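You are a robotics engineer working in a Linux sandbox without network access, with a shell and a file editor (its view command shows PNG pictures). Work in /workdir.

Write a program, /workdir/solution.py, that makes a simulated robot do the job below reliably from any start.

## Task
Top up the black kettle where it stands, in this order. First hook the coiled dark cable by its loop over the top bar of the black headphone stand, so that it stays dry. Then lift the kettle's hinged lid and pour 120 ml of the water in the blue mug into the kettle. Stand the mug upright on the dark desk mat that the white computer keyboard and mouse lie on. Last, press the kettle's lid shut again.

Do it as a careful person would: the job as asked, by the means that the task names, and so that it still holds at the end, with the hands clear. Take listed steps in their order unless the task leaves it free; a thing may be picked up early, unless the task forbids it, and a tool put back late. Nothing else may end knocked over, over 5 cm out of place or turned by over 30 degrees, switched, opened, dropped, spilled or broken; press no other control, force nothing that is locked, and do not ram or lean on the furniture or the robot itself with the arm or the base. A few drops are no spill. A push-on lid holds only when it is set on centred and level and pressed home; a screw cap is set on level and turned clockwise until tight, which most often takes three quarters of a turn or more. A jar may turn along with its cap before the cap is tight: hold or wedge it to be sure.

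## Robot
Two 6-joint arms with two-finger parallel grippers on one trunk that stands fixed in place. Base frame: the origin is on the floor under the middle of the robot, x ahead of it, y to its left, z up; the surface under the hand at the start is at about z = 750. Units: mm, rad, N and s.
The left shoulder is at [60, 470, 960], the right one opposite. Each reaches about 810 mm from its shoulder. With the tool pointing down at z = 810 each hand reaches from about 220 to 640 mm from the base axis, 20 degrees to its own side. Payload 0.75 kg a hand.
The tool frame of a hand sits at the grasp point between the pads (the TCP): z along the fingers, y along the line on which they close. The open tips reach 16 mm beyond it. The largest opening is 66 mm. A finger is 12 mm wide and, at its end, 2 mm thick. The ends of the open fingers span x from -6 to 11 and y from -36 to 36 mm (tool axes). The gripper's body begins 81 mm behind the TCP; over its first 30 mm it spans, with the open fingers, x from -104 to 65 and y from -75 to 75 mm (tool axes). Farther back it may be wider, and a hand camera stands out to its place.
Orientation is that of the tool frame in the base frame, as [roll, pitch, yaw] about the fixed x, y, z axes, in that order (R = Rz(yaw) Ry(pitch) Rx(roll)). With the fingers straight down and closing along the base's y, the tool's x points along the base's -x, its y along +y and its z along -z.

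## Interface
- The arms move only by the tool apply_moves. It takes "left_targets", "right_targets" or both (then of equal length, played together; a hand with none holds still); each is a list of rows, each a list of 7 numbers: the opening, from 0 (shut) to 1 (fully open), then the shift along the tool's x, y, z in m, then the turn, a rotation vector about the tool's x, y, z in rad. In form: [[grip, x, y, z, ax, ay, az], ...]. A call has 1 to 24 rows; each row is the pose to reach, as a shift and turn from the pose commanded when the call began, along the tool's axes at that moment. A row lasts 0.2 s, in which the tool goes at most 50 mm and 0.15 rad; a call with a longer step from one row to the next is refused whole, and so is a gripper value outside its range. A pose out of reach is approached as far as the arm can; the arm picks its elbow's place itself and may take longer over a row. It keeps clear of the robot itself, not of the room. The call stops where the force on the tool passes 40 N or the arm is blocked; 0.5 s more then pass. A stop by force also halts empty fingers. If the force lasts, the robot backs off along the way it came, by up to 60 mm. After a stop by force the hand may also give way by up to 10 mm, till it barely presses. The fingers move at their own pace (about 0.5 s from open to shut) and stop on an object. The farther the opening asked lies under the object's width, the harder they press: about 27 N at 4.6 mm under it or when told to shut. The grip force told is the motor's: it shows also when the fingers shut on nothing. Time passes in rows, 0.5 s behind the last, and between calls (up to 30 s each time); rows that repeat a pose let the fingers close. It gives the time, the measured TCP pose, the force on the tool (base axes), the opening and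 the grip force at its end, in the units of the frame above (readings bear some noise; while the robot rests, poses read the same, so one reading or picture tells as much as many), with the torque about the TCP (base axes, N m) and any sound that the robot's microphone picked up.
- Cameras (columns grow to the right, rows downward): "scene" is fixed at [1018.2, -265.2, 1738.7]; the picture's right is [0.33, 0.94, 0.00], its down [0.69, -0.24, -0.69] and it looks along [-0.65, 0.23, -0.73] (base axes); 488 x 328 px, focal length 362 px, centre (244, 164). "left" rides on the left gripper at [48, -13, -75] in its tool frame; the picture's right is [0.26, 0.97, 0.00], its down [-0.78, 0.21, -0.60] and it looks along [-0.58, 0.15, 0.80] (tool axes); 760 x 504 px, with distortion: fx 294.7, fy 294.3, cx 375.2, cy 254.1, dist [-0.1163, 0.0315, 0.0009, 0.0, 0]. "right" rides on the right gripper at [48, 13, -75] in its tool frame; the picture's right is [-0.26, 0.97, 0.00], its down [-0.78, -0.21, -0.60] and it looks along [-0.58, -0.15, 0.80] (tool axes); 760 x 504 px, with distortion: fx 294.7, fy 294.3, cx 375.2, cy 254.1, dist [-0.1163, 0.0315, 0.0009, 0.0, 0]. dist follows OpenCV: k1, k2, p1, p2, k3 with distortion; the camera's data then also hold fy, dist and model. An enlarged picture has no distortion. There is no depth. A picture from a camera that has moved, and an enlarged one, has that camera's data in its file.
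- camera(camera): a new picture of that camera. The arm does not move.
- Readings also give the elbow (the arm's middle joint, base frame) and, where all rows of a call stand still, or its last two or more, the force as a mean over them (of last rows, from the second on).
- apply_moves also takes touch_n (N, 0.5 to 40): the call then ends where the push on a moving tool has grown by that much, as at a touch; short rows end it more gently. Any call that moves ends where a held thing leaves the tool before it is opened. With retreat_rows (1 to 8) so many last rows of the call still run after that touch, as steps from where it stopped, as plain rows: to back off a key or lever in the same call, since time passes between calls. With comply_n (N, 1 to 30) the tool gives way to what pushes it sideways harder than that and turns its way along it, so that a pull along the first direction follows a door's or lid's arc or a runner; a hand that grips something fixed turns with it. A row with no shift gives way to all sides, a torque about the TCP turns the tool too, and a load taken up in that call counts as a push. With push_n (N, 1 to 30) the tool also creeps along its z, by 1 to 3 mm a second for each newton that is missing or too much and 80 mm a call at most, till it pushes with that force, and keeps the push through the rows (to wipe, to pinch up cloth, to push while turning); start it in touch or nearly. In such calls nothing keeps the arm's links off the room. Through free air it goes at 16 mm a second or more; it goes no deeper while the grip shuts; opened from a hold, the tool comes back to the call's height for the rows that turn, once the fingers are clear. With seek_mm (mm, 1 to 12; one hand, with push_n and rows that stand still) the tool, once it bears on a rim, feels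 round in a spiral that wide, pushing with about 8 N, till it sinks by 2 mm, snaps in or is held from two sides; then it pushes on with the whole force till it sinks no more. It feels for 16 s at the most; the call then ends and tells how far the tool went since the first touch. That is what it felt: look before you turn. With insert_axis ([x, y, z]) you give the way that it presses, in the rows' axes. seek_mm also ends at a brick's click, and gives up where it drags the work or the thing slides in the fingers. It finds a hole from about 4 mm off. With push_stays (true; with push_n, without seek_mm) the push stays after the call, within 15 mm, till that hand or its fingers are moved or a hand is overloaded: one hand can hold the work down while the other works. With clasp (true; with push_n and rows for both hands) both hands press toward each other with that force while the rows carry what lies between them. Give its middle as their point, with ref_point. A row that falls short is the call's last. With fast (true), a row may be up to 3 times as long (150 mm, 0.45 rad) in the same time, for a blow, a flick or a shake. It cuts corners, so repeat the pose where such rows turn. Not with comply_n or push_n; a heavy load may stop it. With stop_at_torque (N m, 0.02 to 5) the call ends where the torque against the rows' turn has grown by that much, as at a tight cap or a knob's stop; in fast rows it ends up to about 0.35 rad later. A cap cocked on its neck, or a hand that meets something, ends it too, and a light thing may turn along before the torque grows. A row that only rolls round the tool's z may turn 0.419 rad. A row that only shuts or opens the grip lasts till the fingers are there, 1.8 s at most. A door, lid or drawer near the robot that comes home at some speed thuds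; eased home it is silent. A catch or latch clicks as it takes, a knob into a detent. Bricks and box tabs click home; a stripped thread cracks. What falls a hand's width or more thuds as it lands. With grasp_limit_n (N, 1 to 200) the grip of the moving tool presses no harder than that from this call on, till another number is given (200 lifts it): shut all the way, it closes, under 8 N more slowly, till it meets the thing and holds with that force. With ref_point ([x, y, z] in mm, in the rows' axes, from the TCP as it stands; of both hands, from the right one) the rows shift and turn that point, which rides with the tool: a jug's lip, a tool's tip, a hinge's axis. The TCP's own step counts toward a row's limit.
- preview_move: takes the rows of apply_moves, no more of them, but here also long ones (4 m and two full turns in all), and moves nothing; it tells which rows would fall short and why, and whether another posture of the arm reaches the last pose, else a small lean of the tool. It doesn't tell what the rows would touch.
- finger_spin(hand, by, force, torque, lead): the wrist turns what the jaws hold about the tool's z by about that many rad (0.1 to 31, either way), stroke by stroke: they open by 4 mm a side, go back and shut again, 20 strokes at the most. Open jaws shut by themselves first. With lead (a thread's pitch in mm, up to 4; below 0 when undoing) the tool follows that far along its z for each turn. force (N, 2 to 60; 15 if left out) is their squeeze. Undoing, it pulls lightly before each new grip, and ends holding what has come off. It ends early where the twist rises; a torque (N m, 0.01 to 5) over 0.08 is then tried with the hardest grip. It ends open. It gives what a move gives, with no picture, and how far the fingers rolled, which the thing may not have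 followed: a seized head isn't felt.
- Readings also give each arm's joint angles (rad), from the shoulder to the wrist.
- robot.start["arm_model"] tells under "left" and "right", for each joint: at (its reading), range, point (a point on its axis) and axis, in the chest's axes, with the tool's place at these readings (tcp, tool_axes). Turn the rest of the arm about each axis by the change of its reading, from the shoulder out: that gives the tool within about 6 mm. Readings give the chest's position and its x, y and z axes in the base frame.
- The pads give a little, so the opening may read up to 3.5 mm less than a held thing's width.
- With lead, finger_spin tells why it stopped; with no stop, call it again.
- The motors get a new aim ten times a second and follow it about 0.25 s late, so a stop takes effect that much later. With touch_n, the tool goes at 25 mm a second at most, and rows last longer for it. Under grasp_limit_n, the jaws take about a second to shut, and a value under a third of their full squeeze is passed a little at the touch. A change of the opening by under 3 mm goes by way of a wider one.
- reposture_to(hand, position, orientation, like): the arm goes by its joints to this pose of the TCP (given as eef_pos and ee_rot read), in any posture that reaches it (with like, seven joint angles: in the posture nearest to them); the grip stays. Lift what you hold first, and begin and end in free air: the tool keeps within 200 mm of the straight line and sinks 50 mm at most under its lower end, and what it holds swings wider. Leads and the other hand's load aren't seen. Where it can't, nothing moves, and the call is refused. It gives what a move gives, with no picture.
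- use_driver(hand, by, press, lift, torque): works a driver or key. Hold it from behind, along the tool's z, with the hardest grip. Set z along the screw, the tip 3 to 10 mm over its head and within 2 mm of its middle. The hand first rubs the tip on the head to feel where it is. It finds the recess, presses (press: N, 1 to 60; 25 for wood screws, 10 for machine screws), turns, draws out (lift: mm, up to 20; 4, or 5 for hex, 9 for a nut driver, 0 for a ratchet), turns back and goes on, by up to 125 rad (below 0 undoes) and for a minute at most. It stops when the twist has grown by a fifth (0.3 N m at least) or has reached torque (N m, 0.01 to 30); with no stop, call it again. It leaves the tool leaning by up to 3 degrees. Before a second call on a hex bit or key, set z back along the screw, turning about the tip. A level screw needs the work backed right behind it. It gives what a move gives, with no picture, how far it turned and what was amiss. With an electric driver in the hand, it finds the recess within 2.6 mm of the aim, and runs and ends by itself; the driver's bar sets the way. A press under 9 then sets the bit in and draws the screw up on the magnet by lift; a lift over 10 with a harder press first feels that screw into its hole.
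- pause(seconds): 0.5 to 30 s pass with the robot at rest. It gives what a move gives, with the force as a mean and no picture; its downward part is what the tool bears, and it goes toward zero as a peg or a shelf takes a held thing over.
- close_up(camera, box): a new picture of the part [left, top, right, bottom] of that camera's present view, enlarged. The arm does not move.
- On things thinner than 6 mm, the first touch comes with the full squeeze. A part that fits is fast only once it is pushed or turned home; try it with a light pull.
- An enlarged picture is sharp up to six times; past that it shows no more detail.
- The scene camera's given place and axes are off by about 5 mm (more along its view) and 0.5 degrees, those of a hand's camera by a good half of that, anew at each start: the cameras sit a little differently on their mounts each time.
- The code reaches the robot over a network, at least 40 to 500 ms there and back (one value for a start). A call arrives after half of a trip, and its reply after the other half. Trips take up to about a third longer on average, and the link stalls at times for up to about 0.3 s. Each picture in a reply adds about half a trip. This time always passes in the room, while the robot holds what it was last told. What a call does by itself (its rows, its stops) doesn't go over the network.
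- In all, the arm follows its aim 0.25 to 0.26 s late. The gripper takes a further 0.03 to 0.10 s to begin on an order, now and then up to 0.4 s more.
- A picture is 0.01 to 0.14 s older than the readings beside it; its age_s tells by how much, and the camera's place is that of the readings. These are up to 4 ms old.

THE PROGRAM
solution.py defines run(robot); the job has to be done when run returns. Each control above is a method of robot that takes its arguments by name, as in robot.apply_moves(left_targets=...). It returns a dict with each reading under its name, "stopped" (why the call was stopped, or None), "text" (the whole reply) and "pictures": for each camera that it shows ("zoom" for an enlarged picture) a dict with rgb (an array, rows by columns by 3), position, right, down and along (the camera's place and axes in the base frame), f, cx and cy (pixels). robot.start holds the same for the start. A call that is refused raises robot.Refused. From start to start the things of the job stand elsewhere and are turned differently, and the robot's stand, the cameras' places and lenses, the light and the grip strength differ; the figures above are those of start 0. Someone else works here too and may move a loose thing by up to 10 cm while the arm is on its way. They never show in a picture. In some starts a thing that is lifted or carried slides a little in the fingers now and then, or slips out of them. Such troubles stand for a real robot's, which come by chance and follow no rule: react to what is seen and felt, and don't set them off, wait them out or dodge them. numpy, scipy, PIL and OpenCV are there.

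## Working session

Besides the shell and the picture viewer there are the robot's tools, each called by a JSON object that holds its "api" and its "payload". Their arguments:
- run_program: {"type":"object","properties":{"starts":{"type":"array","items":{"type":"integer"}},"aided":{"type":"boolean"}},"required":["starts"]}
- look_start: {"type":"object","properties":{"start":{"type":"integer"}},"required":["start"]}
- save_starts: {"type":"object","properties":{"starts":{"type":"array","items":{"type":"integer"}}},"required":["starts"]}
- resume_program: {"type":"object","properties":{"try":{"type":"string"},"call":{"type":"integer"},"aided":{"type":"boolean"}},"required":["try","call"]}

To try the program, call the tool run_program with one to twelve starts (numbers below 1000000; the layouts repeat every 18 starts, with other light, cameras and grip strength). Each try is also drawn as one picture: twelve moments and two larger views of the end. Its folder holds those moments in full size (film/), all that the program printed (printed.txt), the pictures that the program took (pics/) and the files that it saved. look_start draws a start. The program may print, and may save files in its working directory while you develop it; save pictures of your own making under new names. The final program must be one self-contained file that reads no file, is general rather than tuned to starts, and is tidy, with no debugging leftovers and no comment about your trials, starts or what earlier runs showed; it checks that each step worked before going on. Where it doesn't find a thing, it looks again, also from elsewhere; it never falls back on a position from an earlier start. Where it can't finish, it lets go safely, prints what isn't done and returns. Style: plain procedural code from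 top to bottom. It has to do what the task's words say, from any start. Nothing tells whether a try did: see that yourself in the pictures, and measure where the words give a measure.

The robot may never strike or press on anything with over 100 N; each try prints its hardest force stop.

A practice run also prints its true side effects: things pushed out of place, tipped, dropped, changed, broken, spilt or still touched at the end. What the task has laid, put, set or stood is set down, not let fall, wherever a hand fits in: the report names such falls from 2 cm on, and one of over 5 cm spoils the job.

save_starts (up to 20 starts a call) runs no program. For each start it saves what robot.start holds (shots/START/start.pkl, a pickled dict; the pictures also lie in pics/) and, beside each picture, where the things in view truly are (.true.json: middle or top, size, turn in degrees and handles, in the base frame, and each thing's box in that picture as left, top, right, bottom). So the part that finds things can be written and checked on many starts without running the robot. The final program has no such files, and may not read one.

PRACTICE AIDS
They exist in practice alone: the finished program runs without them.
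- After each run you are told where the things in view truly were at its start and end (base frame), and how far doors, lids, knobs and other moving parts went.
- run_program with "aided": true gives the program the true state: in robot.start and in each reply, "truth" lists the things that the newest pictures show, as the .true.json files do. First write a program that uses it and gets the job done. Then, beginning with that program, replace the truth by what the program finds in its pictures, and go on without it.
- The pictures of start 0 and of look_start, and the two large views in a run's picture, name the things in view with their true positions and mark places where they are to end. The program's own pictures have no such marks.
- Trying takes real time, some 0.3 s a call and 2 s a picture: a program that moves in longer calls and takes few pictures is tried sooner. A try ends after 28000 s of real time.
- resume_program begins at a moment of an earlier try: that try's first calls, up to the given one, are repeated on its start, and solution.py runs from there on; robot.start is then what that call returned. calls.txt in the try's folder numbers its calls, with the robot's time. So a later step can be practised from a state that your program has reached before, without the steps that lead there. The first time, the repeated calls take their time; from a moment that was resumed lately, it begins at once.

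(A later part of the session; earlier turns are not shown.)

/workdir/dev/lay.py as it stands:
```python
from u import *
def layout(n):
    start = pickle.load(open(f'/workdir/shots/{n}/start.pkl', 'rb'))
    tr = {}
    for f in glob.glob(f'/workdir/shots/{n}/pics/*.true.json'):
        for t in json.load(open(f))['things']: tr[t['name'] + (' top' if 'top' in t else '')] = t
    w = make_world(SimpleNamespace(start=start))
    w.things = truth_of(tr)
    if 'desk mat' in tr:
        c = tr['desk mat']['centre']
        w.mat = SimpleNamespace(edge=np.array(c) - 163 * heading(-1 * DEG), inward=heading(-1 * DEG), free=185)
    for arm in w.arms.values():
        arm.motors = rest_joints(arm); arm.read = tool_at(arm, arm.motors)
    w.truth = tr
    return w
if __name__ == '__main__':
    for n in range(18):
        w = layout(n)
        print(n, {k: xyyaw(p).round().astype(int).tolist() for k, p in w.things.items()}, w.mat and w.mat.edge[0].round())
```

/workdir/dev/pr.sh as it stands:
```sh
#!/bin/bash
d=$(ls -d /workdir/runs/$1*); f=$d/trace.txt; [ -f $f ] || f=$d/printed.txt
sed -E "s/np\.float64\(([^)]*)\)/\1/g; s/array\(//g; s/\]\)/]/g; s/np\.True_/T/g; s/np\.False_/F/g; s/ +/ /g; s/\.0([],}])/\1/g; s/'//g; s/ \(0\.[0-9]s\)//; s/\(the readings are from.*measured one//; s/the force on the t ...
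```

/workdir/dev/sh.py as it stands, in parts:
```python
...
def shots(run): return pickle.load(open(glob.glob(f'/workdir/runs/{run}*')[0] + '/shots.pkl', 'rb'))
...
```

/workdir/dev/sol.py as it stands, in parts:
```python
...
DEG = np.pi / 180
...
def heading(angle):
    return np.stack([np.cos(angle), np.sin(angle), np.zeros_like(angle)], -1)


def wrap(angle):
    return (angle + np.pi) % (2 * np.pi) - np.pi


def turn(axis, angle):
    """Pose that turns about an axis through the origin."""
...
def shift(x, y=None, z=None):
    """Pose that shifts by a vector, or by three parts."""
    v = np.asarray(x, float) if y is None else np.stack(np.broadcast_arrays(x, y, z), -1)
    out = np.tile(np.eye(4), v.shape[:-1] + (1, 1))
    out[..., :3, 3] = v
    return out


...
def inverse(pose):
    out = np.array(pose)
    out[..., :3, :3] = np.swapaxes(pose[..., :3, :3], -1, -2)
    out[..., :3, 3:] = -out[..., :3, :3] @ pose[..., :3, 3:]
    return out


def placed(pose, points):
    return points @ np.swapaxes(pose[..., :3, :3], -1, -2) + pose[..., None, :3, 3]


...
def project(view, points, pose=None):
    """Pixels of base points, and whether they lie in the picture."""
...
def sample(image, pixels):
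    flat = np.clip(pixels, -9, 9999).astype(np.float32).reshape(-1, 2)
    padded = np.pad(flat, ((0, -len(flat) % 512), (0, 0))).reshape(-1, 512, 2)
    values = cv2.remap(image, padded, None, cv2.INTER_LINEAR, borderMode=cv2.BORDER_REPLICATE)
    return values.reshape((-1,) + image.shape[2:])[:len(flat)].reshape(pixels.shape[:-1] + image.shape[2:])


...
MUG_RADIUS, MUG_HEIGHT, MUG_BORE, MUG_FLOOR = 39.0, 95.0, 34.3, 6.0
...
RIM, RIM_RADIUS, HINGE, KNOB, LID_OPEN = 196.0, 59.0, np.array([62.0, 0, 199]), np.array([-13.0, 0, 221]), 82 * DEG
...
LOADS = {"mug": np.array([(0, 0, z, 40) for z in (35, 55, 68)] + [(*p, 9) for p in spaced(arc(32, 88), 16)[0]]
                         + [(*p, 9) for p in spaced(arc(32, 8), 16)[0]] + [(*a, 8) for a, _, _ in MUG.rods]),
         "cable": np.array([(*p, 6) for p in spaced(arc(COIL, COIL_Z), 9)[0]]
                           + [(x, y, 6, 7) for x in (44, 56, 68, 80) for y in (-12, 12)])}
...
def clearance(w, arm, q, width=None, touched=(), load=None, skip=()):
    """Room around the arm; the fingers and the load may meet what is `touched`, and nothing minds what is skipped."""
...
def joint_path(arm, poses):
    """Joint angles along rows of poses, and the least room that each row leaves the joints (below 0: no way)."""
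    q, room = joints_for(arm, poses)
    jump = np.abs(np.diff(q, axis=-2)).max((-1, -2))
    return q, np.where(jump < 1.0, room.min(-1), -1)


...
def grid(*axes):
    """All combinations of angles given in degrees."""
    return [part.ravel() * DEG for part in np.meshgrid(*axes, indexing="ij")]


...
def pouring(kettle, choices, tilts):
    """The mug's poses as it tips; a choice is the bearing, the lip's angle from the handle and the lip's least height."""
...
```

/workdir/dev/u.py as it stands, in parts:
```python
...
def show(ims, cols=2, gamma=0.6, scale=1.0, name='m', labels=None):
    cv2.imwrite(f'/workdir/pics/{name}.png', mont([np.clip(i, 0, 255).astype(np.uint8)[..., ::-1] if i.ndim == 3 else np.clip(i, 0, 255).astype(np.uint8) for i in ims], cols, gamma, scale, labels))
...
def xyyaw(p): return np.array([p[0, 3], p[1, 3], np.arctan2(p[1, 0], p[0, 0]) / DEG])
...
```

```bash
cd /workdir/dev; cat > t33.py <<'E'
from lay import *
import sol
def table(w, arm, side, asides, lean=30, show=3, minbend=0):
    hold = shift(6.5, 35.5 * side, -10) @ turn(Y, np.pi - lean * DEG) @ turn(Z, -side * np.pi / 2 - np.pi) @ shift(0, 0, -MUG_HEIGHT)
    tool = inverse(hold)
    toward, aside, least = grid(np.arange(0, 360, 5), asides, np.array([30, 45, 60, 80, 100]) / DEG)
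    choices = np.column_stack([toward, wrap(np.arctan2(tool[1, 3], tool[0, 3]) + np.pi + aside), least])
    q, room = joint_path(arm, pouring(w.things['kettle'], choices, np.array([40, 48, 56, 64, 73]) * DEG) @ tool)
    ok = np.flatnonzero(room > 0)
    if not len(ok): return print('   none')
    sol.LOADS['body'] = LOADS['mug'][:-16]
    load = SimpleNamespace(name='body', pose=hold)
    c1 = clearance(w, arm, q[ok], 8, touched=['kettle'], load=load, skip=['mug']).min(-1); c2 = clearance(w, arm, q[ok], 8, load=load, skip=['mug']).min(-1)
    bend = (q[ok, :, 2].min(1) - arm.crank) / DEG; pitch = q[ok, :, 4].min(1) / DEG
    v = np.minimum(bend, 55) - 55 + np.minimum(pitch - 25, 0) + np.minimum(c1 - 20, 0) - least[ok] / 10 - np.abs(aside[ok] / DEG) / 15 - 1000 * (c1 < 8) - 1000 * (c2 < 2)
    for k in np.argsort(-v)[:show]:
        print(f'   {arm.hand} side {side} v {v[k]:.0f} toward {toward[ok[k]] / DEG:.0f} aside {aside[ok[k]] / DEG:.0f} least {least[ok[k]]:.0f} bend {bend[k]:.0f} pitch {pitch[k]:.0f} clear {c1[k]:.0f} {c2[k]:.0f} roll move {np.ptp(q[ok[k], :, 3]) / DEG:.0f}')
if __name__ == '__main__':
  for n in (0, 7, 17, 10, 5, 1, 2):
    w = layout(n); w.mat = None; w.lid = LID_OPEN
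    print(n, xyyaw(w.things['kettle']).round())
    for hand, arm in w.arms.items():
        for side in (-1, 1): table(w, arm, side, np.arange(-60, 61, 10), show=1)
E
python3 t33.py; ./pr.sh 017_start17 | sed -n '/== top_up/,/== shut/p' | grep -E "seat|tip|over_k|water|gauge|plan|tilt_to"
```

```text
0 [434. -72. 104.]
   left side -1 v -2048 toward 80 aside 50 least 100 bend 41 pitch 27 clear -1 -1 roll move 88
   left side 1 v -1046 toward 180 aside -40 least 100 bend 37 pitch 37 clear 5 5 roll move 69
   right side -1 v -4 toward 165 aside 20 least 30 bend 79 pitch 30 clear 25 14 roll move 72
   right side 1 v -24 toward 205 aside -40 least 100 bend 48 pitch 59 clear 16 16 roll move 43
7 [443.   1. 174.]
   left side -1 v -18 toward 75 aside 40 least 100 bend 60 pitch 34 clear 14 14 roll move 68
   left side 1 v -18 toward 125 aside -60 least 30 bend 53 pitch 30 clear 11 11 roll move 76
   right side -1 v -12 toward 225 aside 50 least 30 bend 54 pitch 24 clear 17 16 roll move 91
   right side 1 v -23 toward 280 aside -40 least 100 bend 60 pitch 28 clear 10 10 roll move 80
17 [354. -54. 106.]
   left side -1 v -35 toward 40 aside -10 least 100 bend 32 pitch 59 clear 18 18 roll move 42
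   left side 1 v -19 toward 200 aside -30 least 100 bend 52 pitch 61 clear 17 17 roll move 38
   right side -1 v -4 toward 160 aside 20 least 30 bend 88 pitch 42 clear 20 15 roll move 46
   right side 1 v -14 toward 5 aside -10 least 30 bend 53 pitch 97 clear 11 9 roll move 21
10 [352. -31. 159.]
   left side -1 v -14 toward 60 aside 30 least 100 bend 65 pitch 37 clear 18 18 roll move 62
   left side 1 v -14 toward 115 aside -50 least 30 bend 55 pitch 36 clear 13 13 roll move 67
   right side -1 v -3 toward 220 aside 0 least 30 bend 57 pitch 25 clear 20 15 roll move 76
   right side 1 v -18 toward 250 aside 0 least 100 bend 51 pitch 25 clear 16 16 roll move 54
5 [415.   6. 177.]
   left side -1 v -18 toward 75 aside 40 least 100 bend 67 pitch 31 clear 15 15 roll move 70
   left side 1 v -8 toward 130 aside -40 least 30 bend 53 pitch 33 clear 19 16 roll move 77
   right side -1 v -7 toward 225 aside 40 least 30 bend 54 pitch 26 clear 20 16 roll move 90
   right side 1 v -20 toward 280 aside -40 least 100 bend 65 pitch 24 clear 13 13 roll move 87
1 [420. -90. -90.]
   left side -1 v -2068 toward 40 aside 30 least 30 bend 34 pitch 64 clear -21 -21 roll move 40
   left side 1 v -14 toward 180 aside -40 least 30 bend 47 pitch 36 clear 20 10 roll move 70
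   right side -1 v -11 toward 175 aside -10 least 100 bend 61 pitch 25 clear 21 21 roll move 69
   right side 1 v -5 toward 215 aside -30 least 30 bend 57 pitch 52 clear 23 16 roll move 50
2 [365. -36. -64.]
   left side -1 v -3 toward 25 aside 0 least 30 bend 55 pitch 65 clear 21 10 roll move 33
   left side 1 v -4 toward 215 aside -10 least 30 bend 59 pitch 64 clear 27 12 roll move 33
   right side -1 v -25 toward 220 aside 0 least 100 bend 50 pitch 24 clear 11 11 roll move 55
   right side 1 v -4 toward 235 aside -20 least 30 bend 58 pitch 42 clear 25 14 roll move 61
 [82] water_level 0.4 -> ([55.5 0.41] [-0.07 -0.1  55.5])
 [82] gauge left -> 183.1
 [82] plan_mug True left -> -1.62 (2.6s)
 [82] plan_mug True right -> -inf
 [84] plan_mug True left -> -1.48 (2.6s)
 [93] seat_mug left -> (True 3.8 [6.76 35.0 -9.19] [0.51 -0.01 -0.86] [367.4 300.7 78.8] {[373 325 809] 77 t4})
 [95] seat_mug left -> (True 0.8 [6.62 35.0 -9.21] [0.51 0.01 -0.86] [368.0 306.3 79.4] {[371 327 848] 77 t2})
 [103] seat_mug left -> (True 36.2 [9.56 36.0 -13.2 ] [0.42 -0.  -0.91] [444.0 -21.3 110.4] {[424 -17 1033] 111 t43})
 [104] over_kettle left -> [210. 97.5 105. ]
 [104] tilt_to_keep 67.1 -> 70.1
 [108] seat_mug left -> (True 66.8 [10.0 35.2 -14.2] [0.39 -0.02 -0.92] [455.7 -7.33 115.8] {[426 -11 1063] 111 t71})
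 [111] tip 1.2233368346619384 left -> (70.1 69.4)
 [111] water_held left -> None
 [120] seat_mug left -> (True 6.8 [8.38 35.8 -9.63] [0.29 0.03 -0.96] [613.0 544.1 134.9] {[594 555 845] 145 t10})
 [122] seat_mug left -> (True 1.5 [8.08 36.1 -8.71] [0.27 0.03 -0.96] [604.9 543.1 134.7] {[589 555 810] 145 t4})
 [128] water_level 0.4 -> ([18.3 0.4 ] [0.06 0.15 18.3])
 [128] gauge left -> 45.6
```

```bash
cd /workdir/dev; cat > inhand.py <<'E'
from sh import *
def inhand(runs):
    out = []
    for run in runs:
        L = pickle.load(open(glob.glob(f'/workdir/runs/{run}*')[0] + '/log.pkl', 'rb')); S = shots(run)
        for k, v in enumerate(S):
            if v.camera != 'scene' and v.loads[v.camera] and v.loads[v.camera][0] == 'mug' and v.f < 400:
                t = [t for t in L[v.call][2].get('truth', []) if t['name'] == 'mug']
                v.truth, v.run = t[0] if t else None, run
                v.hold = v.loads[v.camera][1]
                v.later = S[k + 1].loads[v.camera][1] if k + 1 < len(S) and S[k + 1].loads[v.camera] else v.hold
                out.append(v)
    return out
RUNS = ('015', '016', '017_start0', '017_start7', '017_start17')
E
cat > t34.py <<'E'
from inhand import *
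ims = []
for v in inhand(RUNS):
    if (v.run, v.call) in (('015', 15), ('015', 19), ('016', 19), ('016', 27), ('017_start0', 124), ('017_start0', 134), ('017_start7', 101), ('017_start7', 108), ('017_start17', 108), ('017_start17', 120)):
        mug = v.tool @ v.later
        out = heading(np.arange(0, 360, 0.5) * DEG); r = np.arange(48, 26, -0.2)
        P = placed(mug, (r[:, None, None] * out + 94.3 * Z).reshape(-1, 3))
        im = sample(v.rgb, project(v, P)[0]).reshape(len(r), -1, 3).copy(); im[50, ::6] = (255, 0, 0)
        ims.append(im)
show(ims, 2, 0.8, 1.0)
E
python3 t34.py
```

```text
(no output)
```

View /workdir/pics/m.png

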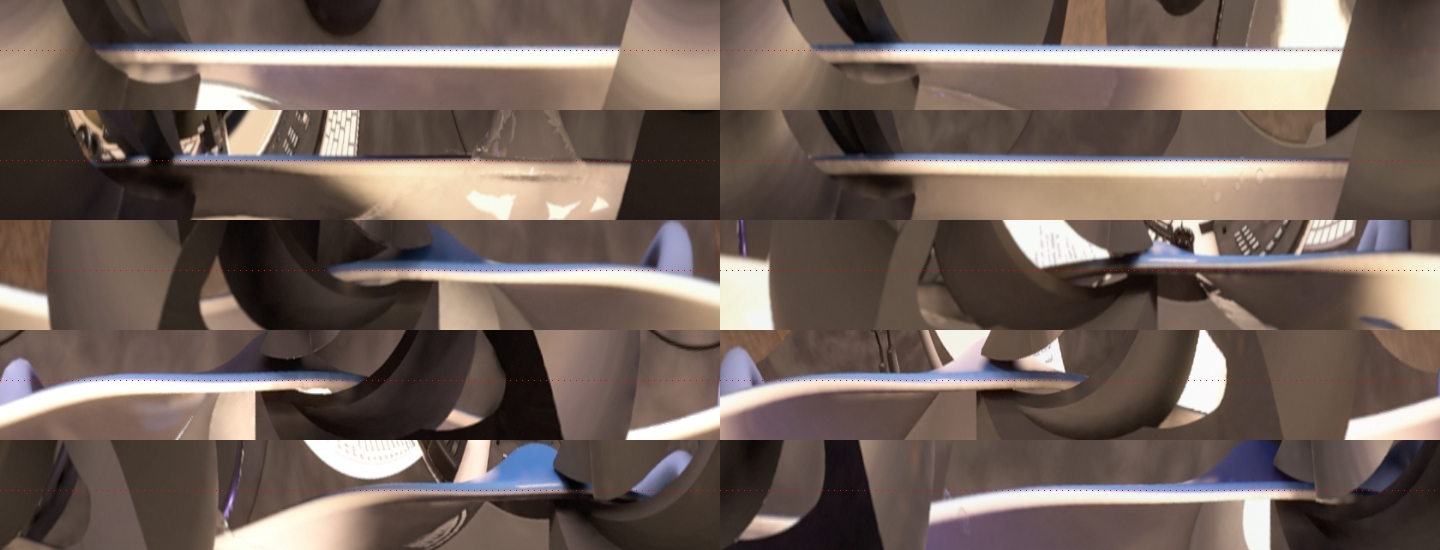

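```bash
cd /workdir/dev && ls && wc -l p*_*.py && cat p1_arm.py
```

```text
__pycache__
build.sh
common.py
e1.py
e2.py
e3.py
e4.py
e5.py
e6.py
e_now.py
go.sh
inhand.py
kin.py
lay.py
mont.py
p1_arm.py
p2_calib.py
p3_things.py
p4_plan.py
p5_look.py
p6_cable.py
p7_lid.py
p8_mug.py
p9_run.py
pr.sh
rec.py
reg_003_start4.pkl
reg_003_start7.pkl
sh.py
sol.py
t1.py
t10.py
t11.py
t12.py
t13.py
t14.py
t15.py
t16.py
t17.py
t18.py
t19.py
t2.py
t20.py
t21.py
t22.py
t23.py
t24.py
t25.py
t26.py
t27.py
t28.py
t29.py
t3.py
t30.py
t31.py
t32.py
t33.py
t34.py
t4.py
t5.py
t6.py
t7.py
t8.py
t9.py
u.py
vis.py
x1.py
  248 p1_arm.py
  276 p2_calib.py
  403 p3_things.py
  164 p4_plan.py
  113 p5_look.py
  150 p6_cable.py
  114 p7_lid.py
  307 p8_mug.py
   32 p9_run.py
 1807 total
"""Hook the cable on the stand, open the kettle, pour 120 ml, stand the mug on the mat, shut the lid.

The arms are first calibrated against the scene camera on the pattern of the desk. The things are
found by fitting their outlines to the pictures, and every move is planned clear of them.
Units: mm, rad, ml. Poses are 4 x 4 matrices; most functions take whole arrays of them.
"""
from itertools import product
from types import SimpleNamespace

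import cv2
import numpy as np
from scipy import ndimage
from scipy.spatial.transform import Rotation

HANDS = ("left", "right")
X, Y, Z = np.eye(3)
DEG = np.pi / 180
DESK = 750.0


# ---------------------------------------------------------------- geometry

def unit(v):
    return v / np.maximum(np.linalg.norm(v, axis=-1, keepdims=True), 1e-9)


def heading(angle):
    return np.stack([np.cos(angle), np.sin(angle), np.zeros_like(angle)], -1)


def wrap(angle):
    return (angle + np.pi) % (2 * np.pi) - np.pi


def turn(axis, angle):
    """Pose that turns about an axis through the origin."""
    k = np.cross(np.eye(3), np.asarray(axis)[..., None, :])
    angle = np.asarray(angle, float)[..., None, None]
    rotation = np.eye(3) + np.sin(angle) * k + (1 - np.cos(angle)) * (k @ k)
    out = np.zeros(rotation.shape[:-2] + (4, 4))
    out[..., :3, :3], out[..., 3, 3] = rotation, 1
    return out


def shift(x, y=None, z=None):
    """Pose that shifts by a vector, or by three parts."""
    v = np.asarray(x, float) if y is None else np.stack(np.broadcast_arrays(x, y, z), -1)
    out = np.tile(np.eye(4), v.shape[:-1] + (1, 1))
    out[..., :3, 3] = v
    return out


def twist(x):
    """Pose from a rotation vector and a shift."""
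    return shift(x[3:]) @ turn(unit(x[:3]), np.linalg.norm(x[:3]))


def inverse(pose):
    out = np.array(pose)
    out[..., :3, :3] = np.swapaxes(pose[..., :3, :3], -1, -2)
    out[..., :3, 3:] = -out[..., :3, :3] @ pose[..., :3, 3:]
    return out


def placed(pose, points):
    return points @ np.swapaxes(pose[..., :3, :3], -1, -2) + pose[..., None, :3, 3]


def gap(a, b):
    """Distance and angle between poses."""
    cosine = ((a[..., :3, :3] * b[..., :3, :3]).sum((-1, -2)) - 1) / 2
    return np.linalg.norm(a[..., :3, 3] - b[..., :3, 3], axis=-1), np.arccos(np.clip(cosine, -1, 1))


def between(a, b, count):
    """Poses along the straight way from a to b."""
    s = np.linspace(0, 1, count)
    spin = Rotation.from_matrix(a[:3, :3].T @ b[:3, :3]).as_rotvec()
    return shift(np.outer(s, b[:3, 3] - a[:3, 3])) @ a @ turn(unit(spin), s * np.linalg.norm(spin))


def least_squares(errors, start, spread, outlier, rounds=5):
    """Robust Gauss-Newton fit that keeps the unknowns within about `spread` of zero."""
    x, spread = np.array(start, float), np.asarray(spread, float)
    for _ in range(rounds):
        e = errors(x)
        slope = np.column_stack([errors(x + 1e-3 * step) - e for step in np.diag(spread)]) * 1e3
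        weighted = slope.T / (1 + (e / outlier) ** 2)
        x -= spread * np.linalg.solve(weighted @ slope + np.eye(len(x)), weighted @ e + x / spread)
    return x


# ---------------------------------------------------------------- arms

JOINTS = [0, 1, 3, 4, 5, 6]
PLAY = np.array([0.22, 0.95, 0.45, 0.18, 0.2, 0.32]) * DEG   # half the lag that friction leaves in a joint
DROOP = np.array([0, 0.2, 0.09, 0.7, 0.5, 0]) * DEG          # sag for each N m of the arm's own weight
FULL_OPEN = 66.0


def make_arm(start, hand):
    model = start["arm_model"][hand]
    points, ranges = np.array(model["point"]), np.array(model["range"])[JOINTS]
    upper = points[3] - points[1]
    outward = np.cross(model["axis"][1], Z)
    return SimpleNamespace(
        hand=hand, side=np.sign(model["axis"][0][2]), low=ranges[:, 0], high=ranges[:, 1],
        shoulder=np.round(start["chest position"]) + points[1], upper=np.linalg.norm(upper),
        crank=np.arctan2(upper @ outward, upper[2]) - model["at"][1],
        fore=np.linalg.norm(points[5] - points[3]), reach=np.linalg.norm(model["tcp"] - points[5]),
        offsets=np.zeros(6), mount=np.eye(4), order=None, lean=np.zeros(6), bias=np.zeros(6),
        opening=FULL_OPEN, load=None)


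def links(arm, q):
    """Frames at the shoulder, the elbow and the wrist, and the tool's pose."""
    q = np.moveaxis(q, -1, 0)
    shoulder = shift(arm.shoulder) @ turn(Z, arm.side * q[0]) @ turn(Y, q[1] + arm.crank)
    elbow = shoulder @ shift(0, 0, arm.upper) @ turn(Y, q[2] - arm.crank)
    wrist = elbow @ shift(0, 0, arm.fore) @ turn(Z, arm.side * q[3]) @ turn(Y, q[4])
    return shoulder, elbow, wrist, wrist @ shift(0, 0, arm.reach) @ turn(Z, arm.side * q[5])


def tool_at(arm, q):
    return links(arm, q)[3]


def joints_for(arm, pose):
    """Joint angles for tool poses, and how far each keeps from any limit (below 0: out of reach)."""
    wrist = pose[..., :3, 3] - arm.reach * pose[..., :3, 2] - arm.shoulder
    swing = np.arctan2(wrist[..., 1], wrist[..., 0])
    out = np.hypot(wrist[..., 0], wrist[..., 1])
    cosine = ((wrist ** 2).sum(-1) - arm.upper ** 2 - arm.fore ** 2) / (2 * arm.upper * arm.fore)
    bend = np.arccos(np.clip(cosine, -1, 1))
    rise = np.arctan2(out, wrist[..., 2]) - np.arctan2(arm.fore * np.sin(bend), arm.upper + arm.fore * np.cos(bend))
    r = inverse(turn(Z, swing) @ turn(Y, rise + bend)) @ pose
    q = np.stack([arm.side * swing, rise - arm.crank, bend + arm.crank,
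                  arm.side * np.arctan2(r[..., 1, 2], r[..., 0, 2]), np.arccos(np.clip(r[..., 2, 2], -1, 1)),
                  arm.side * np.arctan2(r[..., 2, 1], -r[..., 2, 0])], -1)
    return q, joint_room(arm, q)


def joint_room(arm, q):
    """Least angle left to a joint's end, to a stretched elbow or to a straight wrist."""
    ends = np.minimum(q - arm.low, arm.high - q).min(-1) - 4 * DEG
    return np.minimum.reduce([ends, (q[..., 2] - arm.crank - 32 * DEG) / 1.5, q[..., 4] - 14 * DEG,
                              100 * DEG - np.abs(q[..., 0])])


def droop(arm, q):
    shoulder, elbow, wrist, _ = links(arm, q)
    s, e, w = (frame[..., :3, 3] / 1000 for frame in (shoulder, elbow, wrist))
    hand = w + 0.07 * wrist[..., :3, 2]
    at_wrist = np.cross(hand - w, -8.8 * Z)
    at_elbow = np.cross(hand - e, -8.8 * Z) + np.cross((w - e) / 2, -6.9 * Z)
    at_shoulder = at_elbow + np.cross(e - s, -19.6 * Z)
    pairs = [(at_shoulder, Z), (at_shoulder, shoulder[..., :3, 1]), (at_elbow, shoulder[..., :3, 1]),
             (at_wrist, arm.side * elbow[..., :3, 2]), (at_wrist, wrist[..., :3, 1]), (at_wrist, wrist[..., :3, 2])]
    return DROOP * np.stack([(torque * axis).sum(-1) for torque, axis in pairs], -1)


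def note(w, reply):
    """Keeps the newest readings."""
    for arm in w.arms.values():
        if arm.hand + "_eef_pos" not in reply:
            continue
        arm.read = shift(reply[arm.hand + "_eef_pos"])
        arm.read[:3, :3] = Rotation.from_euler("xyz", reply[arm.hand + "_ee_rot"]).as_matrix()
        arm.motors = np.array(reply[arm.hand + "_joint angles"])[JOINTS]
        arm.width = reply[arm.hand + "_width"]
    return reply


def joints_now(arm):
    return arm.motors + arm.offsets


def true_tool(arm, motors, read, offsets):
    return tool_at(arm, motors + offsets) @ inverse(tool_at(arm, motors)) @ read


def tool_now(arm):
    return true_tool(arm, arm.motors, arm.read, arm.offsets)


def anchor(w, arm):
    """Orders the arm to where it is, so that the pose that rows count from is known."""
    arm.order = arm.motors - droop(arm, arm.motors) - arm.bias
    arm.lean = np.zeros(6)
    pose = tool_at(arm, arm.order)
    note(w, w.robot.reposture_to(hand=arm.hand, position=pose[:3, 3].tolist(),
                                 orientation=Rotation.from_matrix(pose[:3, :3]).as_euler("xyz").tolist(),
                                 like=np.insert(arm.order, 2, 0).tolist()))


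def send(w, arm, orders, **options):
    """Plays motor angles as rows; tells why they were stopped, if they were."""
    way = [arm.order]
    for q in orders:
        far, turned = gap(tool_at(arm, way[-1]), tool_at(arm, q))
        way.extend(np.linspace(way[-1], q, int(max(far / 46, turned / 0.14)) + 2)[1:])
    for first in range(1, len(way), 24):
        steps = inverse(tool_at(arm, arm.order)) @ tool_at(arm, np.array(way[first:first + 24]))
        rows = np.column_stack([np.full(len(steps), arm.opening / FULL_OPEN), steps[:, :3, 3] / 1000,
                                Rotation.from_matrix(steps[:, :3, :3]).as_rotvec()])
        reply = note(w, w.robot.apply_moves(**{arm.hand + "_targets": rows.tolist()}, **options))
        arm.order = way[first + len(steps) - 1]
        if reply["stopped"]:
            anchor(w, arm)
            return reply["stopped"]
    return None


def play(w, arm, path, **options):
    """Goes to one joint goal a row, leading each joint by its friction and sag."""
    goals, orders = np.vstack([joints_now(arm), path]) - arm.offsets, []
    for before, goal in zip(goals, goals[1:]):
        arm.lean = np.clip(arm.lean + (goal - before) / (0.15 * DEG), -1, 1)
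        orders.append(goal - droop(arm, goal) - arm.bias + PLAY * arm.lean)
    return send(w, arm, orders, **options)


def follow(w, arm, path, pace=30.0, learn=True, **options):
    """Follows a dense joint path at up to `pace` mm a row; in free air it learns from where it comes to rest."""
    path = np.vstack([joints_now(arm), path])
    poses = tool_at(arm, path)
    far, turned = gap(poses[:-1], poses[1:])
    length = np.r_[0, np.cumsum(np.maximum.reduce([far, 250 * turned, 200 * np.abs(np.diff(path, axis=0)).max(1)]))]
    calls = int(length[-1] / (pace * 13)) + 1
    count = max(3, int(1.6 * length[-1] / calls / pace) + 1)
    progress = (1 - np.cos(np.pi * np.arange(1, count + 1) / count)) / 2
    for call in range(calls):
        goals = np.column_stack([np.interp((call + progress) * length[-1] / calls, length, column) for column in path.T])
        stopped = play(w, arm, goals, **options)
        if stopped:
            return stopped
        if learn:
            arm.bias += 0.7 * (joints_now(arm) - goals[-1]) * (np.abs(arm.lean) > 0.9)
    return None


def grip(w, arm, opening, **options):
    """Moves the fingers alone and gives the width that they reach."""
    arm.opening = opening
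    send(w, arm, [arm.order] * 3, **options)
    return arm.width
```

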